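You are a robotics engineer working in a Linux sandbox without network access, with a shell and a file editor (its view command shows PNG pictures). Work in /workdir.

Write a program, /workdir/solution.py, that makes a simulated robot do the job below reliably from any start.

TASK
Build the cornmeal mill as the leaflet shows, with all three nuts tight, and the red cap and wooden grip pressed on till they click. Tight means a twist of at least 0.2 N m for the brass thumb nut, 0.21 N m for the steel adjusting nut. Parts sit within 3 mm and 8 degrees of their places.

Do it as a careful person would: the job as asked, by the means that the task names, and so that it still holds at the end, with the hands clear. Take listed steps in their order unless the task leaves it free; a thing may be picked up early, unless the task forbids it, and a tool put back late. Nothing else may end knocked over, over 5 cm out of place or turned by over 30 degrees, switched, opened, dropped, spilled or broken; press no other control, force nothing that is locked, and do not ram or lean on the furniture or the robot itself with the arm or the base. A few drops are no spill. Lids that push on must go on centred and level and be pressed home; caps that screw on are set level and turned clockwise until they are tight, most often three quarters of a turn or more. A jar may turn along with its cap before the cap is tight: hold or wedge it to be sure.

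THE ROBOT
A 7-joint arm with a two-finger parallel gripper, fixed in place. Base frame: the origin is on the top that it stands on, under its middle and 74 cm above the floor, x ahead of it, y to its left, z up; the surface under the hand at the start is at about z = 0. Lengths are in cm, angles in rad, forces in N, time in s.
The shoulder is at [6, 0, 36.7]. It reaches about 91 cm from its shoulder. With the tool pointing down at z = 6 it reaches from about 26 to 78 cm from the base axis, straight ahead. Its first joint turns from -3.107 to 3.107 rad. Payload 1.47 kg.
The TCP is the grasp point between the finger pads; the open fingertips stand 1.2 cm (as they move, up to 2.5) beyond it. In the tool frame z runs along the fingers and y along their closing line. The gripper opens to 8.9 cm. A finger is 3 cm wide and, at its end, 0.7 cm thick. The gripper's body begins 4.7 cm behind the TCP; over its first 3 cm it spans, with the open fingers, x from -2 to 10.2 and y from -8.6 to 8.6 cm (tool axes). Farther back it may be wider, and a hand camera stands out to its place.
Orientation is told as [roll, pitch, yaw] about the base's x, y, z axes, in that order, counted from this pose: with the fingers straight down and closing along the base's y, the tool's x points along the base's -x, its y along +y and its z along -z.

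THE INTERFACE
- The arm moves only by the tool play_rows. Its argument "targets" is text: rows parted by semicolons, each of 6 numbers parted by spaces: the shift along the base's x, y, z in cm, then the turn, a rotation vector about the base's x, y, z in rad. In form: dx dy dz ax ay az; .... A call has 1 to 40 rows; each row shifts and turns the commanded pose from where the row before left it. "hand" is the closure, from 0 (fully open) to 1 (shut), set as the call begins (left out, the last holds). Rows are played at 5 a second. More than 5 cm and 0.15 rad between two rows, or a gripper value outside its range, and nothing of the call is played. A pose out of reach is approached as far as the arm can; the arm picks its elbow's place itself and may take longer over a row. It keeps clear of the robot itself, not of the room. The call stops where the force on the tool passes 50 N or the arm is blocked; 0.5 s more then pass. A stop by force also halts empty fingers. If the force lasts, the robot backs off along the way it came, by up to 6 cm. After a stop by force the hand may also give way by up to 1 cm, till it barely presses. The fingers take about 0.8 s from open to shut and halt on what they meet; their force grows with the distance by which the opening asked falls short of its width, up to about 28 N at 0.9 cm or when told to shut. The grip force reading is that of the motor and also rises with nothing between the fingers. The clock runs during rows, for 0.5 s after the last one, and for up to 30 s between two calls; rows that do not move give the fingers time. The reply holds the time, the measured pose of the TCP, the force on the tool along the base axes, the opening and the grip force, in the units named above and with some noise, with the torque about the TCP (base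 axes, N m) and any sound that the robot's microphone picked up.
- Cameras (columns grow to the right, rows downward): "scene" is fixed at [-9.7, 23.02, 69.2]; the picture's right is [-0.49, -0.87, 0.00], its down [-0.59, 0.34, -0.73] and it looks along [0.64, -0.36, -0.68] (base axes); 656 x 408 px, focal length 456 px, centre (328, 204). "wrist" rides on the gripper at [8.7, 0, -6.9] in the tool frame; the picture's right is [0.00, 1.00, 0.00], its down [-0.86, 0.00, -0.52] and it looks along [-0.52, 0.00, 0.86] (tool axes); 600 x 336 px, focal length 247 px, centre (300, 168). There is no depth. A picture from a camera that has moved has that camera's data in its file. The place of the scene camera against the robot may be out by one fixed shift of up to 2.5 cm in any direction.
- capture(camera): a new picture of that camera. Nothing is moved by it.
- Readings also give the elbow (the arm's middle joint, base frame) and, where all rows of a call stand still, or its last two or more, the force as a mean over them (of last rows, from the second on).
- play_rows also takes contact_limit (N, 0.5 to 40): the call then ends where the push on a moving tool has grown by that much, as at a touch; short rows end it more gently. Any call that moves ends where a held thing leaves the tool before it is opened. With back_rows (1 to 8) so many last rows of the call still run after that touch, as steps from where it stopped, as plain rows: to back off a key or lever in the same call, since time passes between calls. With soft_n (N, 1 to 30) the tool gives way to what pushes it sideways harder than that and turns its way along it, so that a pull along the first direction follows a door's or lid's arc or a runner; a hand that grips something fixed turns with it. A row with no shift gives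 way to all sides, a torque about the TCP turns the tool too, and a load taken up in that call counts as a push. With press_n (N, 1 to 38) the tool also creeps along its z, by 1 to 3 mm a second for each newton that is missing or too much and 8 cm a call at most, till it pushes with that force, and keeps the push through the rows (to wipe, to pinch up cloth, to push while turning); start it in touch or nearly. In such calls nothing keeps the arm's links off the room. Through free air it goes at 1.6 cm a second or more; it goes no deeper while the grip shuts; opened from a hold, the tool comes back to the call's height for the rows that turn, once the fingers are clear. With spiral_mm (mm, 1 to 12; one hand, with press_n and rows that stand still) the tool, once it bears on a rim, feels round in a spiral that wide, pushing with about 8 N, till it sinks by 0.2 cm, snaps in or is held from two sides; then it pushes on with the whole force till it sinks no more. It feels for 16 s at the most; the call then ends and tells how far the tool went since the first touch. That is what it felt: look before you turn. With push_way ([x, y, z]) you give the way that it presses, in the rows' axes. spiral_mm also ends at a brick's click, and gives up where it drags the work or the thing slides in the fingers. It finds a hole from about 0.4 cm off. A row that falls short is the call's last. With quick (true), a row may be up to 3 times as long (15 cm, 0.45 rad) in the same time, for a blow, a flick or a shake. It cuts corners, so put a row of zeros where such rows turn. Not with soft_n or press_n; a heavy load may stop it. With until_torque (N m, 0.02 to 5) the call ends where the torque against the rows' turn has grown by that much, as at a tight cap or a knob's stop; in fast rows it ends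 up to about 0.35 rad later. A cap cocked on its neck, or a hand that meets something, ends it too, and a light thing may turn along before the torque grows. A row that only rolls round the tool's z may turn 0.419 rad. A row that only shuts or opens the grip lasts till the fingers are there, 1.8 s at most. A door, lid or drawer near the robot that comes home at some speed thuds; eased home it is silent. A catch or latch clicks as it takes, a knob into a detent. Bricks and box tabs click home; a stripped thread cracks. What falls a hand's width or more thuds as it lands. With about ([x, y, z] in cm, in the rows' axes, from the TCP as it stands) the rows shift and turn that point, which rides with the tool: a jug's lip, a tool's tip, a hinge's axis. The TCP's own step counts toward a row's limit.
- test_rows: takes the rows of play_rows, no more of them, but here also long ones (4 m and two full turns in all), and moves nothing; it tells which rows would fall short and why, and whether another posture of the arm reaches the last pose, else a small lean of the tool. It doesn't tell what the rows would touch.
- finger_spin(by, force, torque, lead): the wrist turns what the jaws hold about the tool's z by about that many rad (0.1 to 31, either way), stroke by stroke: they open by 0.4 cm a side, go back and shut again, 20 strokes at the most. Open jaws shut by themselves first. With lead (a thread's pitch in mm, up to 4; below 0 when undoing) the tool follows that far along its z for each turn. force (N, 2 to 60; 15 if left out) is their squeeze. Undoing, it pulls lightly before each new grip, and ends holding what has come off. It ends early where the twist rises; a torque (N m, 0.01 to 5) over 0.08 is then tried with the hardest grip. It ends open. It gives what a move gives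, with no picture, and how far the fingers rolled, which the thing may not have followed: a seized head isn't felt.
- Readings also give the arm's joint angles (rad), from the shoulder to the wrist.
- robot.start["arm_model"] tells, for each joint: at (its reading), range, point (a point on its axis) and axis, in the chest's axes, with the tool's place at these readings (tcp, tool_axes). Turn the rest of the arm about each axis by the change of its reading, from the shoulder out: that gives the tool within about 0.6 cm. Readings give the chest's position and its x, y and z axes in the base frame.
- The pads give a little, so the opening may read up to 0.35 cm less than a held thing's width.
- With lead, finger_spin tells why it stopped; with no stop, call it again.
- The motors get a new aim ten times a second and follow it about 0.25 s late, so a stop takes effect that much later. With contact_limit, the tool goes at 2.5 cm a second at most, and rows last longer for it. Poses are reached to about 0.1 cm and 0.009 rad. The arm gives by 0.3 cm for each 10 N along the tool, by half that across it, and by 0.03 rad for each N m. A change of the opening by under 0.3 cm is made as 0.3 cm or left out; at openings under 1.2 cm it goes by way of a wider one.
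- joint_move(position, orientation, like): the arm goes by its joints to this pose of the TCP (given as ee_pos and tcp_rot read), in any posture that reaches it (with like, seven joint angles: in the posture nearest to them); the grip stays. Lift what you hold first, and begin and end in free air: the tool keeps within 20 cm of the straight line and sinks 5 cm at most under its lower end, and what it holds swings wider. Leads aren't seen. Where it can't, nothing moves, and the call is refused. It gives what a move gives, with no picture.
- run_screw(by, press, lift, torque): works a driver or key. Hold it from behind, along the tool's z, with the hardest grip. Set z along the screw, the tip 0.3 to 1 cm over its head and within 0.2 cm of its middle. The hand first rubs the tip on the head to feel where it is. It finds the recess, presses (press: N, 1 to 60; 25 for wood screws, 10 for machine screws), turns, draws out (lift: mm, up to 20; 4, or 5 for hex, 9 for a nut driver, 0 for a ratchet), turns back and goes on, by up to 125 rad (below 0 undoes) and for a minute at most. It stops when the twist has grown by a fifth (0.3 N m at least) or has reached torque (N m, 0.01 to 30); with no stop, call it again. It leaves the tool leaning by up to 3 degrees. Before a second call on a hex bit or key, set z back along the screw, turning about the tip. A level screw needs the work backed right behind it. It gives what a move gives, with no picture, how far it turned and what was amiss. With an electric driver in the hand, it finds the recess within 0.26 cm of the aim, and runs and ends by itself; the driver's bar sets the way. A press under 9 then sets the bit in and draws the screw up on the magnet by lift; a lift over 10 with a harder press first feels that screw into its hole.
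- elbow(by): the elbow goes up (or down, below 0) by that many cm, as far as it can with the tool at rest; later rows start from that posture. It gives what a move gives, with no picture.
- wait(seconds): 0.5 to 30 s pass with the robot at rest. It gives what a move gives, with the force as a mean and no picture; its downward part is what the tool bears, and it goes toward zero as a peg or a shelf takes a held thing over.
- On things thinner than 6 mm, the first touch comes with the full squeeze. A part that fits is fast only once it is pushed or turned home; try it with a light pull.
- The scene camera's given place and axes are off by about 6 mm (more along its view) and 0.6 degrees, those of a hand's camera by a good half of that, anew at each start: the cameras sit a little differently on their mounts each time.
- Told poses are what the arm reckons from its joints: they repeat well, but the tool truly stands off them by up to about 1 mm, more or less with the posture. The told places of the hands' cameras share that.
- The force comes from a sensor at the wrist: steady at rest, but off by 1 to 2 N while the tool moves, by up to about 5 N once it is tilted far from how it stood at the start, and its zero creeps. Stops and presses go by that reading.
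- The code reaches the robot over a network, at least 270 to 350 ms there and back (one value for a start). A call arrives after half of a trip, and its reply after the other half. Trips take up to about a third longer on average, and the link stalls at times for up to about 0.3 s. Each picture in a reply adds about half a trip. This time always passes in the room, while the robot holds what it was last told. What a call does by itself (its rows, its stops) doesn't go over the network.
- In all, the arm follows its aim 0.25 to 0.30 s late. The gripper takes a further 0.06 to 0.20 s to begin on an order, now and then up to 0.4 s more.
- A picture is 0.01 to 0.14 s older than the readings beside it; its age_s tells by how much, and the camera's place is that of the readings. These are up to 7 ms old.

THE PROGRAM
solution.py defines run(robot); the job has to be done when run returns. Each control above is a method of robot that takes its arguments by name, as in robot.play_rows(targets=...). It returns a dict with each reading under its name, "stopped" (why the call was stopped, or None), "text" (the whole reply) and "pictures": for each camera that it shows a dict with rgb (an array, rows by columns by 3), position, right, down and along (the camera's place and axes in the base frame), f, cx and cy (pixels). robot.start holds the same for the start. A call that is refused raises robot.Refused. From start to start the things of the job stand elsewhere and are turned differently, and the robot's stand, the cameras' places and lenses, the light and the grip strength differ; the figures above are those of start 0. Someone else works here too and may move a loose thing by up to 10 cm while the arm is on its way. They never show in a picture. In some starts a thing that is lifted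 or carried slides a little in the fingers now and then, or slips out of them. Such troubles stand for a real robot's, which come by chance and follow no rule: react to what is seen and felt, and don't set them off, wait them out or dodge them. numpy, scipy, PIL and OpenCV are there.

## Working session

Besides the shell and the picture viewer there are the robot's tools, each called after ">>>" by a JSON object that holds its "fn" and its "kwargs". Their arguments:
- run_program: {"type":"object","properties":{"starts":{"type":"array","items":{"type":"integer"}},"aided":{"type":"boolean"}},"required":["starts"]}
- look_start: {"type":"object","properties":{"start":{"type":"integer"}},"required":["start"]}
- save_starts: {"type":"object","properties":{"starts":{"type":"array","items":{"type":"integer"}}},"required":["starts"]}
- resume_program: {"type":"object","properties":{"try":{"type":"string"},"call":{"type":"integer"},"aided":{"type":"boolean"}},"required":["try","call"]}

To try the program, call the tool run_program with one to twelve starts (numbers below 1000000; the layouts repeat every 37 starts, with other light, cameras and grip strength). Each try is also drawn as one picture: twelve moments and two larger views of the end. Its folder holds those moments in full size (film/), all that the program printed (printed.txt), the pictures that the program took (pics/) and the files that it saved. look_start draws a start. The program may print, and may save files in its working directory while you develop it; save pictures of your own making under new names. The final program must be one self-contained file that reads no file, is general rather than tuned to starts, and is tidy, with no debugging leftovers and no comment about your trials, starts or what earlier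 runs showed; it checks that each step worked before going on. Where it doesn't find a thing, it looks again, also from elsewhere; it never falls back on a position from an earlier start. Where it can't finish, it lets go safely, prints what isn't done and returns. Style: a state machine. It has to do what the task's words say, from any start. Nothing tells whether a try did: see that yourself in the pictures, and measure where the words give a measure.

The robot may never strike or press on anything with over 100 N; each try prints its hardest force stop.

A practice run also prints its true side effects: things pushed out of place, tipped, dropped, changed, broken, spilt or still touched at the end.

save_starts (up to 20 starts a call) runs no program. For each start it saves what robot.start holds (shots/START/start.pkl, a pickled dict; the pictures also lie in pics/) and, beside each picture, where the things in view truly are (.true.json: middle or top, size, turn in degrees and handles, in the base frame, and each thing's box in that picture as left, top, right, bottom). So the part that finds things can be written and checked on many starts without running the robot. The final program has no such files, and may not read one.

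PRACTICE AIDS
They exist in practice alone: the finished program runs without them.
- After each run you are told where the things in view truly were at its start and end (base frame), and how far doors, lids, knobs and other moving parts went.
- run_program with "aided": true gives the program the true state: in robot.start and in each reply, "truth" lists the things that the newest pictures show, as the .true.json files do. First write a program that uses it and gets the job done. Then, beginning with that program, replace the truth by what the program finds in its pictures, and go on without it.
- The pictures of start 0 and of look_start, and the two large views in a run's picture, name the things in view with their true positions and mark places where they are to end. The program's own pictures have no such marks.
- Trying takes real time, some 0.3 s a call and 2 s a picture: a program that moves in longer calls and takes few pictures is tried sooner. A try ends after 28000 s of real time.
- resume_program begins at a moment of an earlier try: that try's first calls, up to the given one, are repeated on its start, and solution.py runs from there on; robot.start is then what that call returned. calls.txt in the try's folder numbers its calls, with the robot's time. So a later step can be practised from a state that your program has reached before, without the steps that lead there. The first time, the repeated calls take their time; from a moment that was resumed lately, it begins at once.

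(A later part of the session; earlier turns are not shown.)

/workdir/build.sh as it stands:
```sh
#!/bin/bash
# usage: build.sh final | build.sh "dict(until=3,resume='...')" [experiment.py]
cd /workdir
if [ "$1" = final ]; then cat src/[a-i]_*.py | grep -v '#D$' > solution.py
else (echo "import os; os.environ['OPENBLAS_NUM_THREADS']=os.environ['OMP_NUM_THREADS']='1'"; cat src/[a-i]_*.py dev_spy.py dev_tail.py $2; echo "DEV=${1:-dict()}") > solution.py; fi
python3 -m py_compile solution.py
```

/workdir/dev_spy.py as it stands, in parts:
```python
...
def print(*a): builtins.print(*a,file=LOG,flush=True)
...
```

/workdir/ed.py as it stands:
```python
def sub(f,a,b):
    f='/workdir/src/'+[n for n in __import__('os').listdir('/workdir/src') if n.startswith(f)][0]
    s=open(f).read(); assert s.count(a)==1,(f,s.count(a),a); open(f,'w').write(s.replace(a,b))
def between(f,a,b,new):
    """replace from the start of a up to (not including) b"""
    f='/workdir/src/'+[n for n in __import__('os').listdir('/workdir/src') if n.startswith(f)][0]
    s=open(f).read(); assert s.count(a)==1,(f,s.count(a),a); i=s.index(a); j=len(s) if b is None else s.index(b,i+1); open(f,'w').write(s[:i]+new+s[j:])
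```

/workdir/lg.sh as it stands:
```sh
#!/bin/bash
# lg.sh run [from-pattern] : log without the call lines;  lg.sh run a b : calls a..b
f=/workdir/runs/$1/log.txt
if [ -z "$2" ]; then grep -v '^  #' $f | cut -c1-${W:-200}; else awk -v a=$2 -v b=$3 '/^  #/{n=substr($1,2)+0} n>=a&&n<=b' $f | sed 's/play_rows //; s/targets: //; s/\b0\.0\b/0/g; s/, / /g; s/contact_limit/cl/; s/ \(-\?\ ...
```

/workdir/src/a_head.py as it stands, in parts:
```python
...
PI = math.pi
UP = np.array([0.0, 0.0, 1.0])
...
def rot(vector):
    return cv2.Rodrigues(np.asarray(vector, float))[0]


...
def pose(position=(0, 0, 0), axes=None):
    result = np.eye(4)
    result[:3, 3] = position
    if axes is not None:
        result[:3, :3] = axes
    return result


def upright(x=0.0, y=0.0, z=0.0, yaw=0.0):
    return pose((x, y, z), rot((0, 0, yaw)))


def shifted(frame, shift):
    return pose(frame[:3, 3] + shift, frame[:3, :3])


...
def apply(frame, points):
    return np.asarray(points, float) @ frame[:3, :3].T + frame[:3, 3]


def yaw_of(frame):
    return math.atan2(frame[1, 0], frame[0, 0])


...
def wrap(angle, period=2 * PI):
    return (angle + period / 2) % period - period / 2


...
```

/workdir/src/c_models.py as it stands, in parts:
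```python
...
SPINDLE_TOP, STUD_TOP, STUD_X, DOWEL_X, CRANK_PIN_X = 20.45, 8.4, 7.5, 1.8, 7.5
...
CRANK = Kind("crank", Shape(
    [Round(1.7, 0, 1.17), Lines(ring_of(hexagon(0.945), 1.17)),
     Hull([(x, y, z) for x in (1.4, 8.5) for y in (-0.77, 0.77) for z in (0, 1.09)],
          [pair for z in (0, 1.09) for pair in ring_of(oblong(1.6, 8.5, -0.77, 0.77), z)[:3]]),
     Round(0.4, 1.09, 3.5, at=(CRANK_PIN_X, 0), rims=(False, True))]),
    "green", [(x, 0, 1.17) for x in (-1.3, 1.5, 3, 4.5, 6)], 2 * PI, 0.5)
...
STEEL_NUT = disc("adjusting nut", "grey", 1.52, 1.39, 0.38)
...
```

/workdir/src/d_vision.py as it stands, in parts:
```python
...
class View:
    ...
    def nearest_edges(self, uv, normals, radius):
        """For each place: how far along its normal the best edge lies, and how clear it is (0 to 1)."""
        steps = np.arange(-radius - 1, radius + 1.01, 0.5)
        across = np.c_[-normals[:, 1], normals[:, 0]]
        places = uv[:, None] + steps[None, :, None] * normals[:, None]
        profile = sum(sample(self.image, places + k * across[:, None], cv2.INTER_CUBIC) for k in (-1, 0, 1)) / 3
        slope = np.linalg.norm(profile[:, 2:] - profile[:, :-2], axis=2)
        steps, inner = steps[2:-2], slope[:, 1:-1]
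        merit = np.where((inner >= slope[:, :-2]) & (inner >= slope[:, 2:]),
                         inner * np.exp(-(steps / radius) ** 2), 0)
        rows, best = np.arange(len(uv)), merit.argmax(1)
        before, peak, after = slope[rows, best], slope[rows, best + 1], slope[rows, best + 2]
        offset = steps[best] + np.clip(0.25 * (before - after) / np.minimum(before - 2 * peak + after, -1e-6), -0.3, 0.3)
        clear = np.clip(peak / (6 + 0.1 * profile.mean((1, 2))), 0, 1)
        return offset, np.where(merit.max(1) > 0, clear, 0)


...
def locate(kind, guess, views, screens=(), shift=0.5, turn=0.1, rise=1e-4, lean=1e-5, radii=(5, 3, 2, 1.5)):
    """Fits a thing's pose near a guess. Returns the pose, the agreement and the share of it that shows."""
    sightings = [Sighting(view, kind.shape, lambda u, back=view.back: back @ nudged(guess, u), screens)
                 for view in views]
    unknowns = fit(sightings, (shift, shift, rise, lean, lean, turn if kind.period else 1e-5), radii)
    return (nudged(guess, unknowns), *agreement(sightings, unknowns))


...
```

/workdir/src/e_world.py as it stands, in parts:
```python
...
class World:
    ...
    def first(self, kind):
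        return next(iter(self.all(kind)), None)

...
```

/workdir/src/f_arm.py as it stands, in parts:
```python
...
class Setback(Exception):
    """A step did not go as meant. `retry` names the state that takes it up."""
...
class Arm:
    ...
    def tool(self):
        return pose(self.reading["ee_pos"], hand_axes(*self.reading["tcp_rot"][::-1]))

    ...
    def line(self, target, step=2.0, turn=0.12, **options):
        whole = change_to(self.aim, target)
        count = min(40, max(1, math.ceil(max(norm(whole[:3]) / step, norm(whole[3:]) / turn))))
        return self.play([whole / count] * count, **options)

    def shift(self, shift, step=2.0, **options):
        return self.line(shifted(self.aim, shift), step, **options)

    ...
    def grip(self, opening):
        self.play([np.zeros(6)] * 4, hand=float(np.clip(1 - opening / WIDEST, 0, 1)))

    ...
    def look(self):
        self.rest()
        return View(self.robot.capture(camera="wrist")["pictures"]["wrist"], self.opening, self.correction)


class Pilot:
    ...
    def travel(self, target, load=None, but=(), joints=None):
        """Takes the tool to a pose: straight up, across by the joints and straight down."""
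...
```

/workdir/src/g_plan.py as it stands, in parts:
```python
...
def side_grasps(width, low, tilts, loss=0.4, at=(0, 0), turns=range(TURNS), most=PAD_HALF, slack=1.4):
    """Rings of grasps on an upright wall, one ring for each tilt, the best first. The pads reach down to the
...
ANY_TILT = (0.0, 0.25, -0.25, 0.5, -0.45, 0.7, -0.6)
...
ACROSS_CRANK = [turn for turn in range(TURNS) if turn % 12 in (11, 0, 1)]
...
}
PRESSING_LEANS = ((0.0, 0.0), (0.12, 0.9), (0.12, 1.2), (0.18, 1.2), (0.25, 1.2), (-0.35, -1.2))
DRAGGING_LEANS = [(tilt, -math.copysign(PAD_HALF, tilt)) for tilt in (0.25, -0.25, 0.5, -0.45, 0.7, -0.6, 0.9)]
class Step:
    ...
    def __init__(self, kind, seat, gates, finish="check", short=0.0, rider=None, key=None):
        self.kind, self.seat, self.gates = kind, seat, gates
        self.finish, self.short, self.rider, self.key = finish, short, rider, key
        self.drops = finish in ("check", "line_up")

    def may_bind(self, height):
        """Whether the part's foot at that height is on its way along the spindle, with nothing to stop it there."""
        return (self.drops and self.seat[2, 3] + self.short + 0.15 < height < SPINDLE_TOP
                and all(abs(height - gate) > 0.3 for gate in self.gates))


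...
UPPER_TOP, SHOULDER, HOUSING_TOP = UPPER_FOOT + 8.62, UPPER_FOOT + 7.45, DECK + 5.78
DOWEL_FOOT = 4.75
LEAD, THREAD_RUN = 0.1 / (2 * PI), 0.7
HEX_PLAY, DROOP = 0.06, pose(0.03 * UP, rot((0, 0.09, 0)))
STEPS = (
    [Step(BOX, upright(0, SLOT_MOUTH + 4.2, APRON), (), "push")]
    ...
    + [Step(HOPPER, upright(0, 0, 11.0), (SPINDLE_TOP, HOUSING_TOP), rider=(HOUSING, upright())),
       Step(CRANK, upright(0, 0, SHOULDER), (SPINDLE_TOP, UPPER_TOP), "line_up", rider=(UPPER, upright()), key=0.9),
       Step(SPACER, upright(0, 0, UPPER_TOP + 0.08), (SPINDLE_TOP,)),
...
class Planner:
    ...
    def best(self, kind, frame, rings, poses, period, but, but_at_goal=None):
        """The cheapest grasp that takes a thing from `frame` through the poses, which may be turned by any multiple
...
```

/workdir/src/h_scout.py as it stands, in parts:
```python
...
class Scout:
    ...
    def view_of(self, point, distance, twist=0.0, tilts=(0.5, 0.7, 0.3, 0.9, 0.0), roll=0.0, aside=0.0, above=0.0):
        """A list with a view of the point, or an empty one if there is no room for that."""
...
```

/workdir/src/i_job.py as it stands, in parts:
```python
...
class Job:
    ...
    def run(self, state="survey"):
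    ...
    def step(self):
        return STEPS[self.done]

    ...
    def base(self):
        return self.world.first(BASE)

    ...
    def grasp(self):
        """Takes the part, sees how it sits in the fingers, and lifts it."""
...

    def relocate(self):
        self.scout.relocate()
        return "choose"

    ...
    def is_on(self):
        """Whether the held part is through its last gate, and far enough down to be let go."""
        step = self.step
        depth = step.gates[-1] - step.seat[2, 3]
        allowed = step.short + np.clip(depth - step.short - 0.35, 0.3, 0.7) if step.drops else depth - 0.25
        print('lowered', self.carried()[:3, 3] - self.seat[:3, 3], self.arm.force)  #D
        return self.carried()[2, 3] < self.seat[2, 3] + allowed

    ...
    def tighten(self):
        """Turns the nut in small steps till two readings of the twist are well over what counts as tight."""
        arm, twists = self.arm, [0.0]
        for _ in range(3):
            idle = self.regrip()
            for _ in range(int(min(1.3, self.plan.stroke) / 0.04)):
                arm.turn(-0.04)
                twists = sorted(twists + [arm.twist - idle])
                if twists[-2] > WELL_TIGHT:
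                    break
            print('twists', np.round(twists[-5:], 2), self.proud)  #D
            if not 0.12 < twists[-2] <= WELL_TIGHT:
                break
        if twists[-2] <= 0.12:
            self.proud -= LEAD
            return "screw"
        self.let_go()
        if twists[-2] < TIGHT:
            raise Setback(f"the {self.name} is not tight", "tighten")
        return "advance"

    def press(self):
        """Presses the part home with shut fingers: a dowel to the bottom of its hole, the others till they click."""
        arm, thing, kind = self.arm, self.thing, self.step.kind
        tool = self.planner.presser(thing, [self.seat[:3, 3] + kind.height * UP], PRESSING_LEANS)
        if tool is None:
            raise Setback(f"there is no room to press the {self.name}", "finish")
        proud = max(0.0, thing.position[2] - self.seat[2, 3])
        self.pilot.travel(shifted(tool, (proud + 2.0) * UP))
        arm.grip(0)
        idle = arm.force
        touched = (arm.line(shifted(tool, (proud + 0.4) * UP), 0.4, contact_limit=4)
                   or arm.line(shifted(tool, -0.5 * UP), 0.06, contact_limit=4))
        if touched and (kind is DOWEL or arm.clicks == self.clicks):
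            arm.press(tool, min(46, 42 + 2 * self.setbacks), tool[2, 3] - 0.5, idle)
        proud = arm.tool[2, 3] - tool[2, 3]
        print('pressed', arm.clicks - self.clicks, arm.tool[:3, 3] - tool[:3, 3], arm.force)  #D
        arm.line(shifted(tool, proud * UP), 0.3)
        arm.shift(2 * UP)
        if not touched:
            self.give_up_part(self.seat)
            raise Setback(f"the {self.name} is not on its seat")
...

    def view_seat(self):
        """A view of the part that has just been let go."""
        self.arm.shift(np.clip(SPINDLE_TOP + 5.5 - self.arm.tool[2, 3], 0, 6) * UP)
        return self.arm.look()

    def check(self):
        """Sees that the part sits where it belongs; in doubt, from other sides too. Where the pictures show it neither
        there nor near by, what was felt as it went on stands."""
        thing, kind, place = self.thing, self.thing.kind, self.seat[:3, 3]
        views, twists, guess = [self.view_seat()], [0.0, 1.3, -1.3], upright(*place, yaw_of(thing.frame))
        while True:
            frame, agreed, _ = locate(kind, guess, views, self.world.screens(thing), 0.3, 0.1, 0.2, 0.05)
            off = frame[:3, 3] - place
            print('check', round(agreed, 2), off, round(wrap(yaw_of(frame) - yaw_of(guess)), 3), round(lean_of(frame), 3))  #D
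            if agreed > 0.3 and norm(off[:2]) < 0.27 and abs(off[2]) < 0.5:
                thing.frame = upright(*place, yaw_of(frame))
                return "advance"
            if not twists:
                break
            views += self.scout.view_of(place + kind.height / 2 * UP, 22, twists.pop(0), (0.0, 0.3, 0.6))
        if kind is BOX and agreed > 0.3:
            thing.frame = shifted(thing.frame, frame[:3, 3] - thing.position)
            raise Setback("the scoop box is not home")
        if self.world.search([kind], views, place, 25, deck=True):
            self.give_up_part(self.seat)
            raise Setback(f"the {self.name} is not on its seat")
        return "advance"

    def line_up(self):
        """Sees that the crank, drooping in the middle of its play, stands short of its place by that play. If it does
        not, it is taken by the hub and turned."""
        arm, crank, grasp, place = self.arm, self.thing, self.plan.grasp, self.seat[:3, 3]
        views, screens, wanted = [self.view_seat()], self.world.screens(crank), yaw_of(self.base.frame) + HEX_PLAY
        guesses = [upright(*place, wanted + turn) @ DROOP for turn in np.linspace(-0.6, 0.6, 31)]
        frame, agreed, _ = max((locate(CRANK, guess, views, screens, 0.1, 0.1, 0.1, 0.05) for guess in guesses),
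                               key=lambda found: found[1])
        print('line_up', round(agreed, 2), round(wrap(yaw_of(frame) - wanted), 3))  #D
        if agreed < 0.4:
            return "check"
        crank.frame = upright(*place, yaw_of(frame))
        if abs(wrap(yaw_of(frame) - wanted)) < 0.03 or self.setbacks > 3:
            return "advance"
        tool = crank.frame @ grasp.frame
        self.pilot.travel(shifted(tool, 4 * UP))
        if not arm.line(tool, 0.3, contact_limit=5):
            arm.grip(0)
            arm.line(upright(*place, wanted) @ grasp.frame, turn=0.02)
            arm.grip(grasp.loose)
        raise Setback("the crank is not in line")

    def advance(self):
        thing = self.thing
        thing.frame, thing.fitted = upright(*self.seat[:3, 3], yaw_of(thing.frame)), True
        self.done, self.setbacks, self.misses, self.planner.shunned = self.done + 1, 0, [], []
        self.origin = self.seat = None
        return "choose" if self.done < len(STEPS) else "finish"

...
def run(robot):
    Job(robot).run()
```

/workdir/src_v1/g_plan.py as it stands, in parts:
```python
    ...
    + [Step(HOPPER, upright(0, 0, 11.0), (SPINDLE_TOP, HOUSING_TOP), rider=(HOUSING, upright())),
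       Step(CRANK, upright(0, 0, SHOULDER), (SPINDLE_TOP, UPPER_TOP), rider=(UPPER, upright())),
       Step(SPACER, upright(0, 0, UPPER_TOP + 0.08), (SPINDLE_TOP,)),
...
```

```bash
cd /workdir && ./lg.sh 042_start5 | cut -c1-150 | head -150
```

```text
== insert crank
true hold ('green crank', array([ 0.16, -0.05,  0.03]), 0)
lowered [-0.015  0.015  1.198] [-0.1 -0.9  0.1]
track 0.58 0.58 [-0.009  0.005  0.001]
lowered [-0.015  0.015  1.198] [ 0.1 -1.  -0.2]
lowered [ 0.062 -0.086  0.46 ] [-1.4 -0.1  0.4]
== align crank
== release crank
true hold ('green crank', array([ 0.25,  0.86, -0.4 ]), 6)
== line_up crank
line_up 0.64 0.234
line_up: the crank is not in line
== recover crank
== line_up crank
line_up 0.7 0.007
== advance crank
== choose spacer
saved 702 cpu 3
== approach spacer
confirm spacer 0.86 [ 0.014 -0.016  0.   ] -0.0
confirm spacer 0.87 [-0.006 -0.011  0.   ] -0.0
== grasp spacer
held 0.75 [-0.008  0.003  0.037] [ 0.001 -0.001  0.004]
== aim spacer
track 0.69 0.7 [-0.     0.001  0.012]
base 0.7 [0.028 0.023 0.02 ] [0.    0.    0.001]
== insert spacer
true hold ('black spacer', array([0.04, 0.07, 0.  ]), 0)
lowered [-0.048  0.005 -0.005] [-0.3 -0.9  0.1]
lowered [-0.048  0.005 -0.005] [-0.3 -0.9  0.1]
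lowered [-0.048  0.005 -0.005] [-0.3 -0.9  0.1]
== release spacer
true hold ('black spacer', array([ 0.07, -0.03,  0.06]), 0)
== check spacer
check 0.77 [0.065 0.018 0.256] -0.0 0.026
== advance spacer
== choose adjusting nut
saved 732 cpu 5
== approach adjusting nut
confirm adjusting nut 0.74 [ 0.044 -0.007  0.   ] -0.0
confirm adjusting nut 0.67 [-0.008  0.012  0.   ] -0.0
== grasp adjusting nut
held 0.39 [ 0.08  -0.01  -0.023] [-0.004 -0.     0.004]
== aim adjusting nut
track 0.57 0.57 [ 0.015 -0.063  0.   ]
base 0.81 [0.008 0.013 0.009] [ 0. -0. -0.]
== insert adjusting nut
true hold ('steel adjusting nut', array([ 0.03, -0.02, -0.01]), 0)
lowered [0.027 0.019 0.723] [ 0.  -0.9 -0.2]
lowered [0.027 0.019 0.723] [ 0.  -0.9 -0.2]
lowered [0.027 0.019 0.723] [ 0.  -0.9 -0.2]
== screw adjusting nut
true hold ('steel adjusting nut', array([-0.07, -0.03, -0.03]), 0)
== tighten adjusting nut
twists [0.27 0.27 0.29 0.3  0.31] 0.1499999999999999
== advance adjusting nut
== choose wooden grip
saved 857 cpu 7
== approach wooden grip
confirm wooden grip 0.8 [-0.003 -0.019  0.   ] -0.0
confirm wooden grip 0.74 [ 0.029  0.007 -0.   ] -0.0
== grasp wooden grip
held 0.58 [ 0.099 -0.022 -0.032] [-0.004 -0.001 -0.001]
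== aim wooden grip
track 0.56 0.55 [-0.013  0.016 -0.002]
base 0.87 [0.025 0.015 0.013] [-0.     0.002  0.002]
rider 0.12 [ 0.105 -0.072 -0.   ] 0.015
== insert wooden grip
true hold ('wooden crank grip', array([-0.01,  0.02,  0.03]), 0)
lowered [0.033 0.027 0.018] [-0.1 -1.3 -0.5]
lowered [0.033 0.027 0.018] [-0.1 -1.3 -0.5]
lowered [0.033 0.027 0.018] [-0.1 -1.3 -0.5]
== release wooden grip
true hold ('wooden crank grip', array([0.03, 0.04, 0.03]), 0)
== press wooden grip
pressed 0 [ 0.029 -0.013 -0.587] [ 0.  -0.9 -0.7]
press: the wooden grip is not on its seat
== recover wooden grip
== choose wooden grip
saved 894 cpu 9
== seek wooden grip
== choose wooden grip
saved 951 cpu 15
== approach wooden grip
confirm wooden grip 0.06 [ 0.012 -0.156 -0.   ] -0.0
approach: the wooden grip is not where it was
== choose wooden grip
saved 955 cpu 15
== seek wooden grip
== choose wooden grip
saved 970 cpu 17
== approach wooden grip
confirm wooden grip 0.06 [-0.273 -0.34   0.   ] 0.0
approach: the wooden grip is not where it was
== choose wooden grip
saved 976 cpu 18
== seek wooden grip
== choose wooden grip
saved 984 cpu 18
== approach wooden grip
confirm wooden grip 0.05 [ 0.253 -0.157 -0.   ] -0.0
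approach: the wooden grip is not where it was
== choose wooden grip
saved 991 cpu 20
== approach wooden grip
confirm wooden grip 0.01 [ 0.171 -0.064 -0.   ] 0.0
approach: the wooden grip is not where it was
== choose wooden grip
saved 998 cpu 21
== seek wooden grip
== choose wooden grip
saved 1009 cpu 22
== approach wooden grip
confirm wooden grip -0.05 [ 0.054  0.001 -0.   ] 0.0
approach: the wooden grip is not where it was
== choose wooden grip
saved 1015 cpu 23
== seek wooden grip
== choose wooden grip
saved 1064 cpu 28
== approach wooden grip
confirm wooden grip -0.05 [-0.205  0.278  0.   ] 0.0
approach: the wooden grip is not where it was
== choose wooden grip
saved 1069 cpu 29
== seek wooden grip
== choose wooden grip
saved 1083 cpu 30
== approach wooden grip
confirm wooden grip -0.04 [-0.075 -0.009  0.   ] 0.0
approach: the wooden grip is not where it was
== choose wooden grip
saved 1089 cpu 31
== seek wooden grip
== choose wooden grip
saved 1097 cpu 32
== approach wooden grip
confirm wooden grip 0.05 [-0.035 -0.204  0.   ] -0.0
approach: the wooden grip is not where it was
== finish wooden grip
Not done: wooden grip, red cap.
cpu 33
```

```bash
cd /workdir && awk '/^== /{st=$2" "$3} /crank\[|grip\[|burr\[/{i=index($0,"||"); print $1, st, substr($0,i,200)}' runs/042_start5/log.txt | cut -c1-170 | head -70
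```

```text
#678  || base[48.4, 34.6, 10.3] y0 t0 z0.0; box[48.5, 32.8, 2.6] y0 t0 z1.2; burr[48.5, 36.4, 12.4] y-116 t0 z8.1; housing[48.4, 36.4, 9.1] y0 t0 z6.2; hopper[48.5, 36.3,
#679 insert crank || crank[51.8, 36.5, 22.5] y2 t1 z20.6
#680 insert crank || crank[51.8, 36.5, 21.8] y2 t1 z19.9
#681 insert crank || crank[51.8, 36.5, 18.9] y2 t1 z17.0
#682 insert crank || crank[51.8, 36.5, 18.5] y2 t1 z16.7
#685 insert crank || burr[48.5, 36.3, 12.4] y-102 t1 z8.1; crank[52.0, 37.3, 17.4] y18 t7 z15.0
#686 align crank || burr[48.5, 36.3, 12.4] y-101 t0 z8.1; crank[51.9, 37.4, 17.4] y20 t6 z15.1
#687 align crank || burr[48.5, 36.3, 12.4] y-103 t0 z8.1; crank[52.0, 37.2, 17.4] y16 t6 z15.1
#688 release crank || crank[52.0, 37.3, 17.3] y17 t7 z14.9
#696 line_up crank || burr[48.5, 36.3, 12.4] y-103 t1 z8.1; crank[52.0, 37.4, 17.3] y17 t7 z14.9
#697 line_up crank || crank[52.1, 36.6, 17.3] y4 t6 z14.9
#698 line_up crank || crank[52.1, 36.6, 17.3] y5 t6 z14.9
#726 insert spacer || crank[52.1, 36.6, 17.2] y4 t6 z14.9; spacer[48.5, 36.3, 17.6] y-28 t0 z17.1
#727 insert spacer || crank[52.0, 36.6, 17.4] y4 t0 z15.5; spacer[48.5, 36.3, 17.3] y-28 t0 z16.8
#728 release spacer || crank[52.1, 36.7, 17.2] y4 t5 z14.9; spacer[48.5, 36.3, 17.4] y-29 t5 z16.7
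#804 screw adjusting || crank[52.1, 36.7, 17.2] y4 t4 z15.1; spacer[48.4, 36.3, 17.3] y-29 t4 z16.7; nut[48.4, 36.3, 18.6] y32 t0 z17.9
#808 screw adjusting || crank[52.0, 36.6, 17.2] y4 t4 z15.1
#809 screw adjusting || crank[52.0, 36.6, 17.3] y4 t3 z15.3; spacer[48.4, 36.3, 17.3] y-30 t3 z16.8; nut[48.4, 36.3, 18.5] y-148 t0 z17.8
#814 screw adjusting || crank[52.0, 36.6, 17.3] y3 t1 z15.4; spacer[48.4, 36.3, 17.3] y-31 t1 z16.8; nut[48.4, 36.3, 18.5] y32 t0 z17.7
#818 screw adjusting || crank[52.0, 36.6, 17.4] y3 t1 z15.4
#819 screw adjusting || crank[52.0, 36.5, 17.4] y1 t0 z15.6; spacer[48.4, 36.3, 17.2] y-37 t0 z16.8; nut[48.4, 36.3, 18.4] y-123 t0 z17.7
#827 tighten adjusting || crank[52.0, 36.4, 17.4] y1 t0 z15.6; nut[48.4, 36.3, 18.4] y-132 t0 z17.7
#830 tighten adjusting || burr[48.5, 36.4, 12.4] y-117 t0 z8.1; nut[48.4, 36.3, 18.4] y-138 t0 z17.7
#832 tighten adjusting || crank[52.0, 36.4, 17.4] y0 t0 z15.6; nut[48.4, 36.3, 18.4] y-143 t0 z17.7
#835 tighten adjusting || burr[48.5, 36.4, 12.4] y-118 t0 z8.1; nut[48.4, 36.3, 18.4] y-150 t0 z17.7
#836 tighten adjusting || crank[52.0, 36.3, 17.4] y-1 t0 z15.6; nut[48.4, 36.3, 18.4] y-152 t0 z17.7
#838 tighten adjusting || burr[48.5, 36.4, 12.4] y-119 t0 z8.1; spacer[48.4, 36.3, 17.2] y-40 t0 z16.8; nut[48.4, 36.3, 18.4] y-157 t0 z17.7
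#839 tighten adjusting || crank[52.0, 36.3, 17.4] y-2 t0 z15.6; nut[48.4, 36.3, 18.4] y-159 t0 z17.7
#840 tighten adjusting || crank[52.0, 36.2, 17.4] y-2 t0 z15.6; spacer[48.4, 36.3, 17.2] y-41 t0 z16.8; nut[48.4, 36.3, 18.4] y-161 t0 z17.7
#841 tighten adjusting || burr[48.5, 36.4, 12.4] y-120 t0 z8.1; nut[48.4, 36.3, 18.4] y-163 t0 z17.7
#842 tighten adjusting || crank[52.0, 36.2, 17.4] y-3 t0 z15.6; nut[48.4, 36.3, 18.4] y-166 t0 z17.7
#844 tighten adjusting || burr[48.5, 36.4, 12.4] y-121 t0 z8.1; crank[52.0, 36.1, 17.4] y-4 t0 z15.6; nut[48.4, 36.3, 18.4] y-170 t0 z17.7
#846 tighten adjusting || burr[48.5, 36.4, 12.4] y-122 t0 z8.1; crank[52.0, 36.1, 17.4] y-5 t0 z15.6; nut[48.4, 36.3, 18.4] y-171 t0 z17.7
#847 tighten adjusting || crank[52.0, 36.0, 17.4] y-5 t0 z15.6; spacer[48.4, 36.3, 17.2] y-44 t0 z16.8
#848 tighten adjusting || burr[48.5, 36.4, 12.4] y-123 t0 z8.1; crank[52.0, 36.0, 17.4] y-6 t0 z15.6; nut[48.4, 36.3, 18.4] y-172 t0 z17.7
#851 tighten adjusting || burr[48.5, 36.4, 12.4] y-124 t0 z8.1
#853 tighten adjusting || crank[52.0, 36.0, 17.4] y-7 t0 z15.6; nut[48.4, 36.3, 18.4] y-173 t0 z17.7
#854 tighten adjusting || burr[48.5, 36.4, 12.4] y-125 t0 z8.1; crank[52.0, 35.9, 17.4] y-7 t0 z15.6; spacer[48.4, 36.3, 17.2] y-46 t0 z16.8; nut[48.4, 36.3, 18.4] y-174 
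#855 tighten adjusting || crank[52.0, 35.9, 17.4] y-8 t0 z15.6; spacer[48.4, 36.3, 17.2] y-47 t0 z16.8; nut[48.4, 36.3, 18.4] y-177 t0 z17.7
#856 tighten adjusting || burr[48.5, 36.4, 12.4] y-126 t0 z8.1
#872 grasp wooden || grip[70.0, 33.2, 5.8] y-6 t0 z3.4
#873 aim wooden || grip[70.0, 33.1, 26.8] y-6 t0 z24.4
#874 aim wooden || grip[62.3, 35.0, 27.5] y-6 t0 z25.1
#875 aim wooden || grip[53.4, 34.8, 26.9] y-6 t0 z24.5
#876 aim wooden || grip[53.4, 34.8, 22.9] y-6 t0 z20.5
#877 aim wooden || grip[53.4, 34.8, 23.0] y-6 t0 z20.6
#879 aim wooden || grip[55.9, 37.0, 23.0] y-6 t0 z20.6
#880 insert wooden || grip[55.9, 36.9, 21.7] y-6 t0 z19.3
#881 insert wooden || grip[55.8, 36.9, 21.1] y-6 t0 z18.7
#882 insert wooden || grip[55.9, 36.9, 19.5] y-6 t0 z17.1
#883 insert wooden || grip[55.9, 37.0, 19.2] y-6 t0 z16.8
#884 release wooden || grip[56.0, 37.6, 18.9] y3 t18 z16.0
#885 release wooden || grip[55.9, 40.1, 7.7] y-14 t87 z5.7
```

View /workdir/runs/042_start5/film.png

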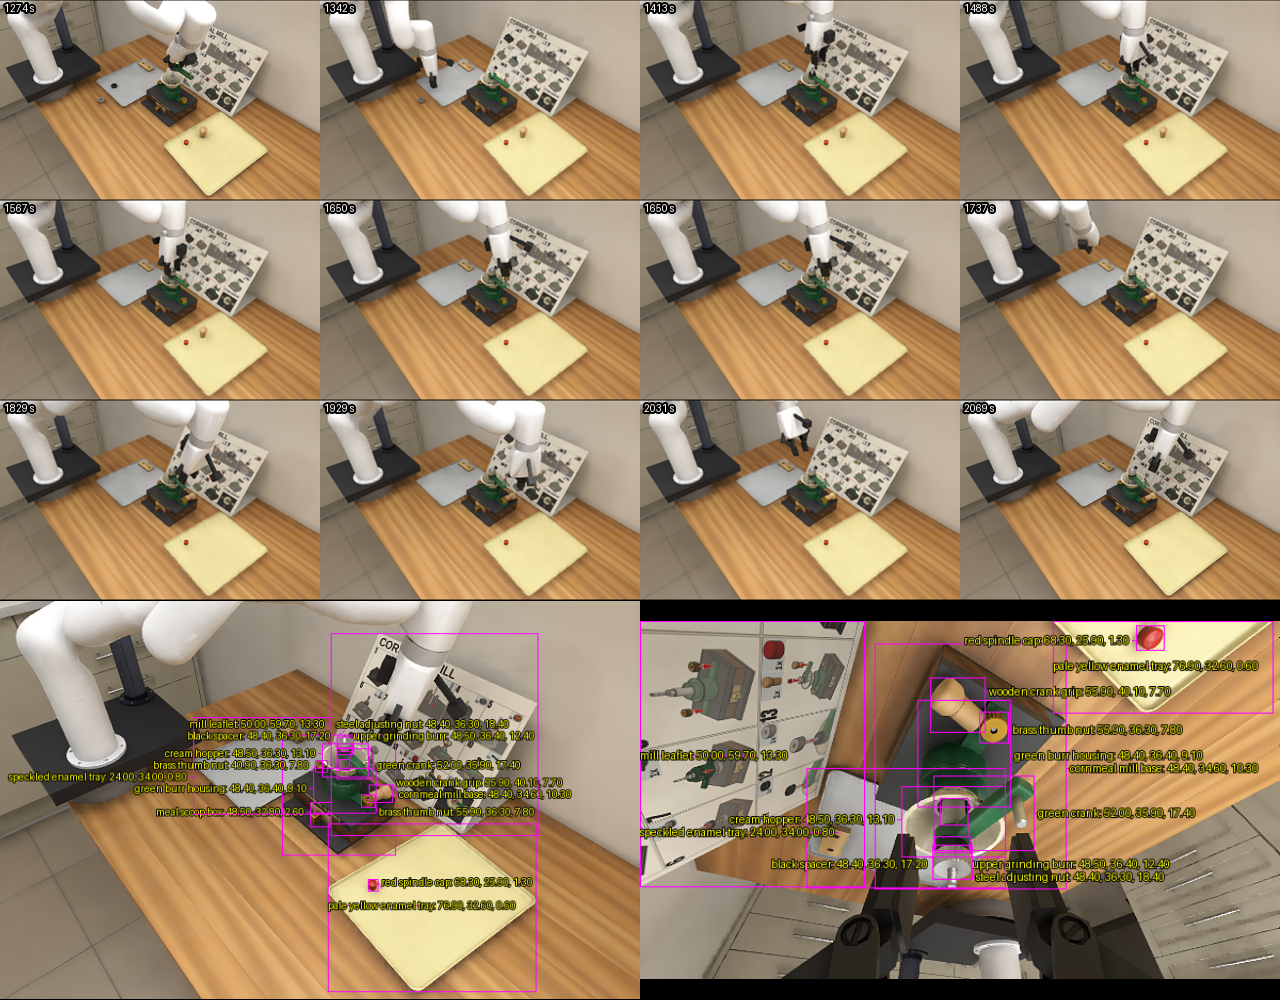

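```bash
cd /workdir && cat > tw.sh <<'E'
#!/bin/bash
awk '/^== (screw|tighten) adjusting/{f=1} /^== advance adj/{f=0} f&&/^== /{print ""; printf "%s: ", $2} f&&/play_rows/{ match($0,/targets: \([0-9]+, \[[^]]*\]/); t=substr($0,RSTART,RLENGTH); n=split(t,a,", "); match($0,/M \[[^]]*\]/); m=substr($0,RSTART,RLENGTH); k=split(m,b,", "); match($0,/crank\[[^]]*\] y[-0-9]*/); c=""; if(RSTART){c=substr($0,RSTART,RLENGTH); sub(/.*y/,"c",c)}; match($0,/nut\[[^]]*\] y[-0-9]*/); u=""; if(RSTART){u=substr($0,RSTART,RLENGTH); sub(/.*y/,"n",u)}; if (a[n]+0<-0.01) printf "(%.2f %s %s %s) ", a[n], substr(b[k],1,length(b[k])-1), c, u; else if ($0~/hand: 1.0/) printf "| "; else if (a[n]+0>0.1) printf "[idle %s] ", substr(b[k],1,length(b[k])-1)} END{print ""}' /workdir/runs/$1/log.txt
E
chmod +x tw.sh; for r in 042_start5 038_start6 038_start7 031_start1; do echo "-- $r"; ./tw.sh $r | cut -c1-1500; done; grep -h twists runs/*/log.txt | tail -30
```

```text
-- 042_start5

screw: | (-3.14 0.03  n33) [idle -0.01] | (-3.14 0.03  n-147) [idle 0.01] | (-3.14 0.03  n33) [idle 0.0] | (-3.14 0.02  n-147) [idle 0.0] | (-3.14 0.03  n33) [idle 0.0] | (-3.14 0.03  n-148) [idle 0.0] | (-3.14 0.02  n32) [idle 0.0] | (-3.14 0.03  n-148) [idle 0.0] | (-3.14 0.02 c4 n32) [idle -0.01] | (-3.14 0.03 c4 n-148) [idle 0.0] | (-3.14 0.04 c3 n32) [idle 0.0] | (-3.14 -0.08 c1 n-123) 
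tighten: [idle 0.0] | (-0.04 0.09  n-125) (-0.04 0.06  n-127) (-0.04 0.08  n-129) (-0.04 0.08 c1 n-132) (-0.04 0.1  n-134) (-0.04 0.14  n-136) (-0.04 0.15  n-138) (-0.04 0.13  n-141) (-0.04 0.17 c0 n-143) (-0.04 0.15  n-145) (-0.04 0.17  n-147) (-0.04 0.18  n-150) (-0.04 0.23 c-1 n-152) (-0.04 0.22  n-154) (-0.04 0.24  n-157) (-0.04 0.18 c-2 n-159) (-0.04 0.2 c-2 n-161) (-0.04 0.23  n-163) (-0.04 0.24 c-3 n-166) (-0.04 0.29  n-168) (-0.04 0.27 c-4 n-170) (-0.04 0.27  ) (-0.04 0.21 c-5 n-171) (-0.04 0.19 c-5 ) (-0.04 0.18 c-6 n-172) (-0.04 0.17  ) (-0.04 0.16  ) (-0.04 0.07  ) (-0.04 0.1  ) (-0.04 0.25 c-7 n-173) (-0.04 0.3 c-7 n-174) (-0.04 0.31 c-8 n-177) 
-- 038_start6

screw: | (-3.14 -0.01  n-91) [idle 0.0] | (-3.14 0.02  n89) [idle -0.01] | (-3.14 0.02  n-91) [idle -0.01] | (-3.14 0.02  n89) [idle -0.01] | (-3.14 -0.01  n-91) [idle -0.01] | (-3.14 -0.01  n89) [idle -0.01] | (-3.14 0.03  n-91) [idle -0.01] | (-3.14 -0.01  n89) [idle -0.01] | (-3.14 0.02 c-40 n-91) [idle -0.01] | (-3.14 0.03 c-41 n89) [idle -0.01] | (-3.14 -0.01 c-42 n-91) [idle 0.0] | (-3.14 -0.16 c-42 n111) 
tighten: [idle -0.01] | (-0.04 0.14  n110) (-0.04 0.14 c-43 n109) (-0.04 0.07  ) (-0.04 0.06  ) (-0.04 0.15  ) (-0.04 0.18 c-43 n107) (-0.04 0.21 c-44 n105) (-0.04 0.23  n103) (-0.04 0.26 c-45 n101) (-0.04 0.29  n99) (-0.04 0.33  n98) 
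-- 038_start7

screw: | (-3.14 0.02  n66) [idle -0.01] | (-3.14 0.02  n-114) [idle -0.01] | (-3.14 0.01  n66) [idle -0.02] | (-3.14 0.03  n-115) [idle 0.0] | (-3.14 0.02  n65) [idle -0.01] | (-3.14 -0.02  n-114) [idle -0.01] | (-3.14 -0.01  n66) [idle -0.01] | (-3.14 -0.04  n-114) [idle -0.02] | (-3.14 0.02 c-37 n66) [idle -0.01] | (-3.14 0.02 c-37 n-114) [idle -0.01] | (-3.14 -0.03 c-37 n66) [idle -0.01] | (-3.14 -0.16 c-38 n-92) 
tighten: [idle -0.01] | (-0.04 0.13  ) (-0.04 0.07  ) (-0.04 0.06  ) (-0.04 0.17  n-94) (-0.04 0.21  n-96) (-0.04 0.21 c-39 n-97) (-0.04 0.23  n-99) (-0.04 0.27  n-101) (-0.04 0.28 c-39 n-103) (-0.04 0.27 c-40 n-105) (-0.04 0.34  n-107) 
-- 031_start1

screw: (-3.14 0.02  n-178) [idle -0.01] | (-3.14 0.02  n2) [idle -0.01] | (-3.14 0.02  n-178) [idle -0.01] | (-3.14 0.01  n2) [idle -0.01] | (-3.14 0.01  n-178) [idle -0.02] | (-3.14 0.01  n2) [idle -0.02] | (-3.14 0.01  n-179) [idle -0.02] | (-3.14 0.01  n1) [idle -0.02] | (-3.14 0.01 c4 n-179) [idle -0.02] | (-3.14 0.01 c3 n1) [idle -0.01] | (-3.14 0.0 c3 n-179) [idle -0.01] | (-3.14 -0.07  n32) 
tighten: [idle -0.01] | (-0.04 0.05  n30) (-0.04 0.09 c3 n28) (-0.04 0.13  n26) (-0.04 0.14 c2 n24) (-0.04 0.17  n22) (-0.04 0.17 c1 n20) (-0.04 0.16 c1 n19) (-0.04 0.16  ) (-0.04 0.16  ) (-0.04 0.07  ) (-0.04 0.04  ) (-0.04 0.17  ) (-0.04 0.21  n17) (-0.04 0.25 c0 n16) (-0.04 0.26 c0 n14) (-0.04 0.3  n12) (-0.04 0.31 c-1 n10) 
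check: 
choose: 
approach: 
grasp: | 
aim: 
insert: 
release: 
press: | 
check: 
choose: 
approach: 
grasp: | 
aim: 
insert: 
release: 
press: | 
check: 
choose: 
twists [0.24 0.25 0.27 0.3  0.35] 0.1055745031632036
twists [0.26 0.28 0.29 0.31 0.38] -0.008835240782093745
twists [0.24 0.24 0.26 0.31 0.34] 0.31876875271147087
twists [0.28 0.29 0.29 0.3  0.35] 0.09897073122923362
twists [0.23 0.23 0.25 0.29 0.33] 0.9039339469366904
twists [0.23 0.27 0.28 0.32 0.33] 0.22048637785366465
twists [0.27 0.27 0.28 0.34 0.36] 0.03042754351221659
twists [0.26 0.28 0.29 0.31 0.35] 0.10171265744125658
twists [0.25 0.27 0.29 0.31 0.34] 0.18268654246220056
twists [0.   0.14 0.21 0.32 0.33] 0.11666666666666649
twists [0.25 0.25 0.28 0.32 0.33] 0.1166666666666666
twists [0.26 0.27 0.27 0.29 0.38] 0.09999999999999962
twists [0.27 0.28 0.28 0.31 0.4 ] 0.1166666666666666
twists [0.22 0.24 0.27 0.3  0.34] 0.1499999999999999
twists [0.22 0.25 0.26 0.31 0.32] 0.12499999999999961
twists [0.18 0.19 0.23 0.29 0.3 ] 0.1166666666666666
twists [0.24 0.28 0.28 0.29 0.35] 0.1499999999999999
twists [0.27 0.27 0.29 0.3  0.31] 0.1499999999999999
```

```bash
cd /workdir && cat > e1.py <<'E'
exec(open('ed.py').read())
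sub('g','''        self.drops = finish in ("check", "line_up")
''','')
sub('g','return (self.drops and self.seat','return (self.finish == "check" and self.seat')
sub('g','(SPINDLE_TOP, UPPER_TOP), "line_up", rider=','(SPINDLE_TOP, UPPER_TOP), rider=')
sub('g','LEAD, THREAD_RUN = 0.1 / (2 * PI), 0.7\nHEX_PLAY, DROOP = 0.06, pose(0.03 * UP, rot((0, 0.09, 0)))\n','LEAD, THREAD_RUN, HEX_PLAY = 0.1 / (2 * PI), 0.7, 0.06\n')
sub('g','PRESSING_LEANS =','PIN_GRASPS = side_grasps(0.79, 1.5, ANY_TILT, 0.6, (CRANK_PIN_X, 0), ACROSS_CRANK)\nPRESSING_LEANS =')
sub('i','''step.short + np.clip(depth - step.short - 0.35, 0.3, 0.7) if step.drops else depth - 0.25''','''depth - 0.25 if step.finish != "check" else step.short + np.clip(depth - step.short - 0.35, 0.3, 0.7)''')
between('i','    def view_seat(self):','    def check(self):','')
sub('i','''        views, twists, guess = [self.view_seat()], [0.0, 1.3, -1.3], upright(*place, yaw_of(thing.frame))
''','''        self.arm.shift(np.clip(SPINDLE_TOP + 5.5 - self.arm.tool[2, 3], 0, 6) * UP)
        views, twists, guess = [self.arm.look()], [0.0, 1.3, -1.3], upright(*place, yaw_of(thing.frame))
''')
between('i','    def line_up(self):','    def advance(self):','')
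sub('i','''            raise Setback(f"the {self.name} is not tight", "tighten")
        return "advance"
''','''            raise Setback(f"the {self.name} is not tight", "tighten")
        return "line_up" if self.step.kind is STEEL_NUT else "advance"

    def line_up(self):
        """Sees that the nut has left the crank in line with the base. If it has not, the crank is turned by its pin,
        and the nut is tried again."""
        arm, crank, heading = self.arm, self.world.first(CRANK), yaw_of(self.base.frame)
        if not self.scout.find_turn(crank) or abs(wrap(yaw_of(crank.frame) - heading)) < 0.03 or self.setbacks > 3:
            return "advance"
        wanted = upright(*crank.position, heading + 0.015)
        plan = self.planner.best(CRANK, crank.frame, PIN_GRASPS, [wanted], CRANK.period, (crank,))[1]
        if plan is None:
            return "advance"
        arm.grip(plan.grasp.loose)
        self.pilot.travel(shifted(crank.frame @ plan.grasp.frame, 4 * UP))
        if not arm.line(crank.frame @ plan.grasp.frame, 0.3, contact_limit=5):
            arm.grip(0)
            arm.line(wanted @ plan.grasp.frame, 0.15, contact_limit=15)
            arm.grip(plan.grasp.loose)
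            crank.frame = wanted
        arm.shift(4 * UP)
        raise Setback("the crank was not in line", "tighten")
''')
sub('h','    def relocate(self):','''    def find_turn(self, thing):
        """Brings the turn of a thing on the spindle up to date; tells whether it was seen."""
        views, screens = [], self.world.screens(thing)
        guesses = [thing.frame @ upright(yaw=turn) for turn in np.linspace(-0.7, 0.7, 36)]
        for twist in (0.0, 1.3, -1.3):
            views += self.view_of(apply(thing.frame, thing.kind.shape.middle), 18, twist)
            fits = [locate(thing.kind, guess, views, screens, 0.05, 0.1, 0.05) for guess in guesses if views]
            frame, agreed, _ = max(fits, key=lambda found: found[1], default=(None, 0, 0))
            print('turn', round(agreed, 2), np.degrees(yaw_of(frame)))  #D
            if agreed > 0.45:
                thing.frame = upright(*thing.position, yaw_of(frame))
                return True
        return False

    def relocate(self):''')
sub('d','''        offset = steps[best] + np.clip(0.25 * (before - after) / np.minimum(before - 2 * peak + after, -1e-6), -0.3, 0.3)
''','''        bend = np.minimum(before - 2 * peak + after, -1e-6)
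        offset = steps[best] + np.clip(0.25 * (before - after) / bend, -0.3, 0.3)
''')
E
python3 e1.py; ls runs/042_start5/*.pkl; cat runs/042_start5/calls.txt | sed -n '850,860p' | cut -c1-100; grep -n -A3 '^twists' runs/042_start5/log.txt | cut -c1-150
cat > x2.py <<'E'
def experiment(job):
    job.done-=1; job.thing.fitted=False; job.seat=job.thing.frame; job.proud=0.15
    job.run('line_up')
E
./build.sh "dict(resume='/workdir/runs/042_start5/st_857.pkl',until=15)" x2.py
```

```text
runs/042_start5/st_1009.pkl
runs/042_start5/st_1015.pkl
runs/042_start5/st_1064.pkl
runs/042_start5/st_1069.pkl
runs/042_start5/st_1083.pkl
runs/042_start5/st_1089.pkl
runs/042_start5/st_1097.pkl
runs/042_start5/st_702.pkl
runs/042_start5/st_732.pkl
runs/042_start5/st_857.pkl
runs/042_start5/st_894.pkl
runs/042_start5/st_951.pkl
runs/042_start5/st_955.pkl
runs/042_start5/st_970.pkl
runs/042_start5/st_976.pkl
runs/042_start5/st_984.pkl
runs/042_start5/st_991.pkl
runs/042_start5/st_998.pkl
runs/042_start5/survey.pkl
850 1600.2 s play_rows
851 1601.3 s play_rows
852 1602.4 s play_rows
853 1603.5 s play_rows
854 1604.6 s play_rows
855 1605.8 s play_rows
856 1607.9 s play_rows
857 1609.6 s play_rows
858 1612.3 s play_rows
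859 1613.7 s play_rows
860 1616.1 s joint_move
233:twists [0.27 0.27 0.29 0.3  0.31] 0.1499999999999999
234-  #856 t1607.9 play_rows {targets: (4, [0.0, 0.0, 0.0, 0.0, 0.0, 0.0]), hand: 0.5056179775280898} -> [48.41, 36.33, 20.53] [-0.002, -0.002, -1.268
235-  #857 t1609.6 play_rows {targets: (4, [-0.03, 0.018, 2.416, -0.002, 0.001, 0.016])} -> [48.4, 36.28, 22.98] [0.0, -0.002, -1.26] F [-0.3, -0.8, -
236-== advance adjusting nut
```

>>> {"fn": "resume_program", "kwargs": {"try": "042_start5", "call": 857, "aided": true}}

```text
start 5: the program ran to its end; ended at 2017 s after 230 calls; force stops 0; side effects: none; picture: runs/043_start5/film.png
truly, at the start (base frame, cm): cornmeal mill base middle [48.4, 34.5, 10.3], turned 0.0 degrees; meal scoop box middle [30.8, 26.6, 1.8], turned 0.0 degrees; steel dowel middle [21.0, 45.5, 2.2], turned 0.0 degrees; lower grinding burr middle [16.5, 37.5, 1.3], turned 0.0 degrees; bronze bearing middle [24.0, 37.5, 0.9], turned 0.0 degrees; upper grinding burr middle [31.2, 43.0, 4.7], turned 0.0 degrees; green burr housing middle [76.4, 42.7, 3.3], turned -6.0 degrees; cream hopper middle [83.1, 31.5, 2.5], turned -6.0 degrees; green crank middle [79.1, 21.5, 2.2], turned -180.0 degrees; black spacer middle [21.0, 23.6, 0.9], turned -12.0 degrees; brass thumb nut middle [16.0, 30.0, 1.3], turned 0.0 degrees; brass thumb nut middle [23.0, 30.0, 1.3], turned 0.0 degrees; steel adjusting nut middle [25.9, 13.5, 0.7], turned 33.0 degrees; red spindle cap middle [68.3, 25.9, 1.3], turned -6.0 degrees; wooden crank grip middle [70.0, 33.3, 2.8], turned -6.0 degrees
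truly, at the end (base frame, cm): cornmeal mill base middle [48.4, 34.6, 10.3], turned 0.0 degrees; meal scoop box middle [48.5, 32.8, 2.6], turned 0.0 degrees; upper grinding burr middle [48.5, 36.4, 12.4], turned -125.0 degrees; green burr housing middle [48.4, 36.4, 9.1], turned 0.0 degrees; cream hopper middle [48.5, 36.3, 13.1], turned 40.0 degrees; green crank middle [52.0, 36.0, 17.4], turned -7.0 degrees; black spacer middle [48.4, 36.3, 17.2], turned -45.0 degrees; brass thumb nut middle [55.9, 36.3, 7.8], turned 30.0 degrees; brass thumb nut middle [40.9, 36.3, 7.8], turned -171.0 degrees; steel adjusting nut middle [48.4, 36.3, 18.4], turned 168.0 degrees; red spindle cap middle [48.4, 36.3, 20.4], turned 39.0 degrees; wooden crank grip middle [55.9, 35.5, 19.2], turned -5.0 degrees; mill leaflet middle [50.0, 59.7, 13.3], turned 0.0 degrees; speckled enamel tray middle [24.0, 34.0, 0.8], turned 0.0 degrees; pale yellow enamel tray middle [76.9, 32.6, 0.6], turned -6.0 degrees
```

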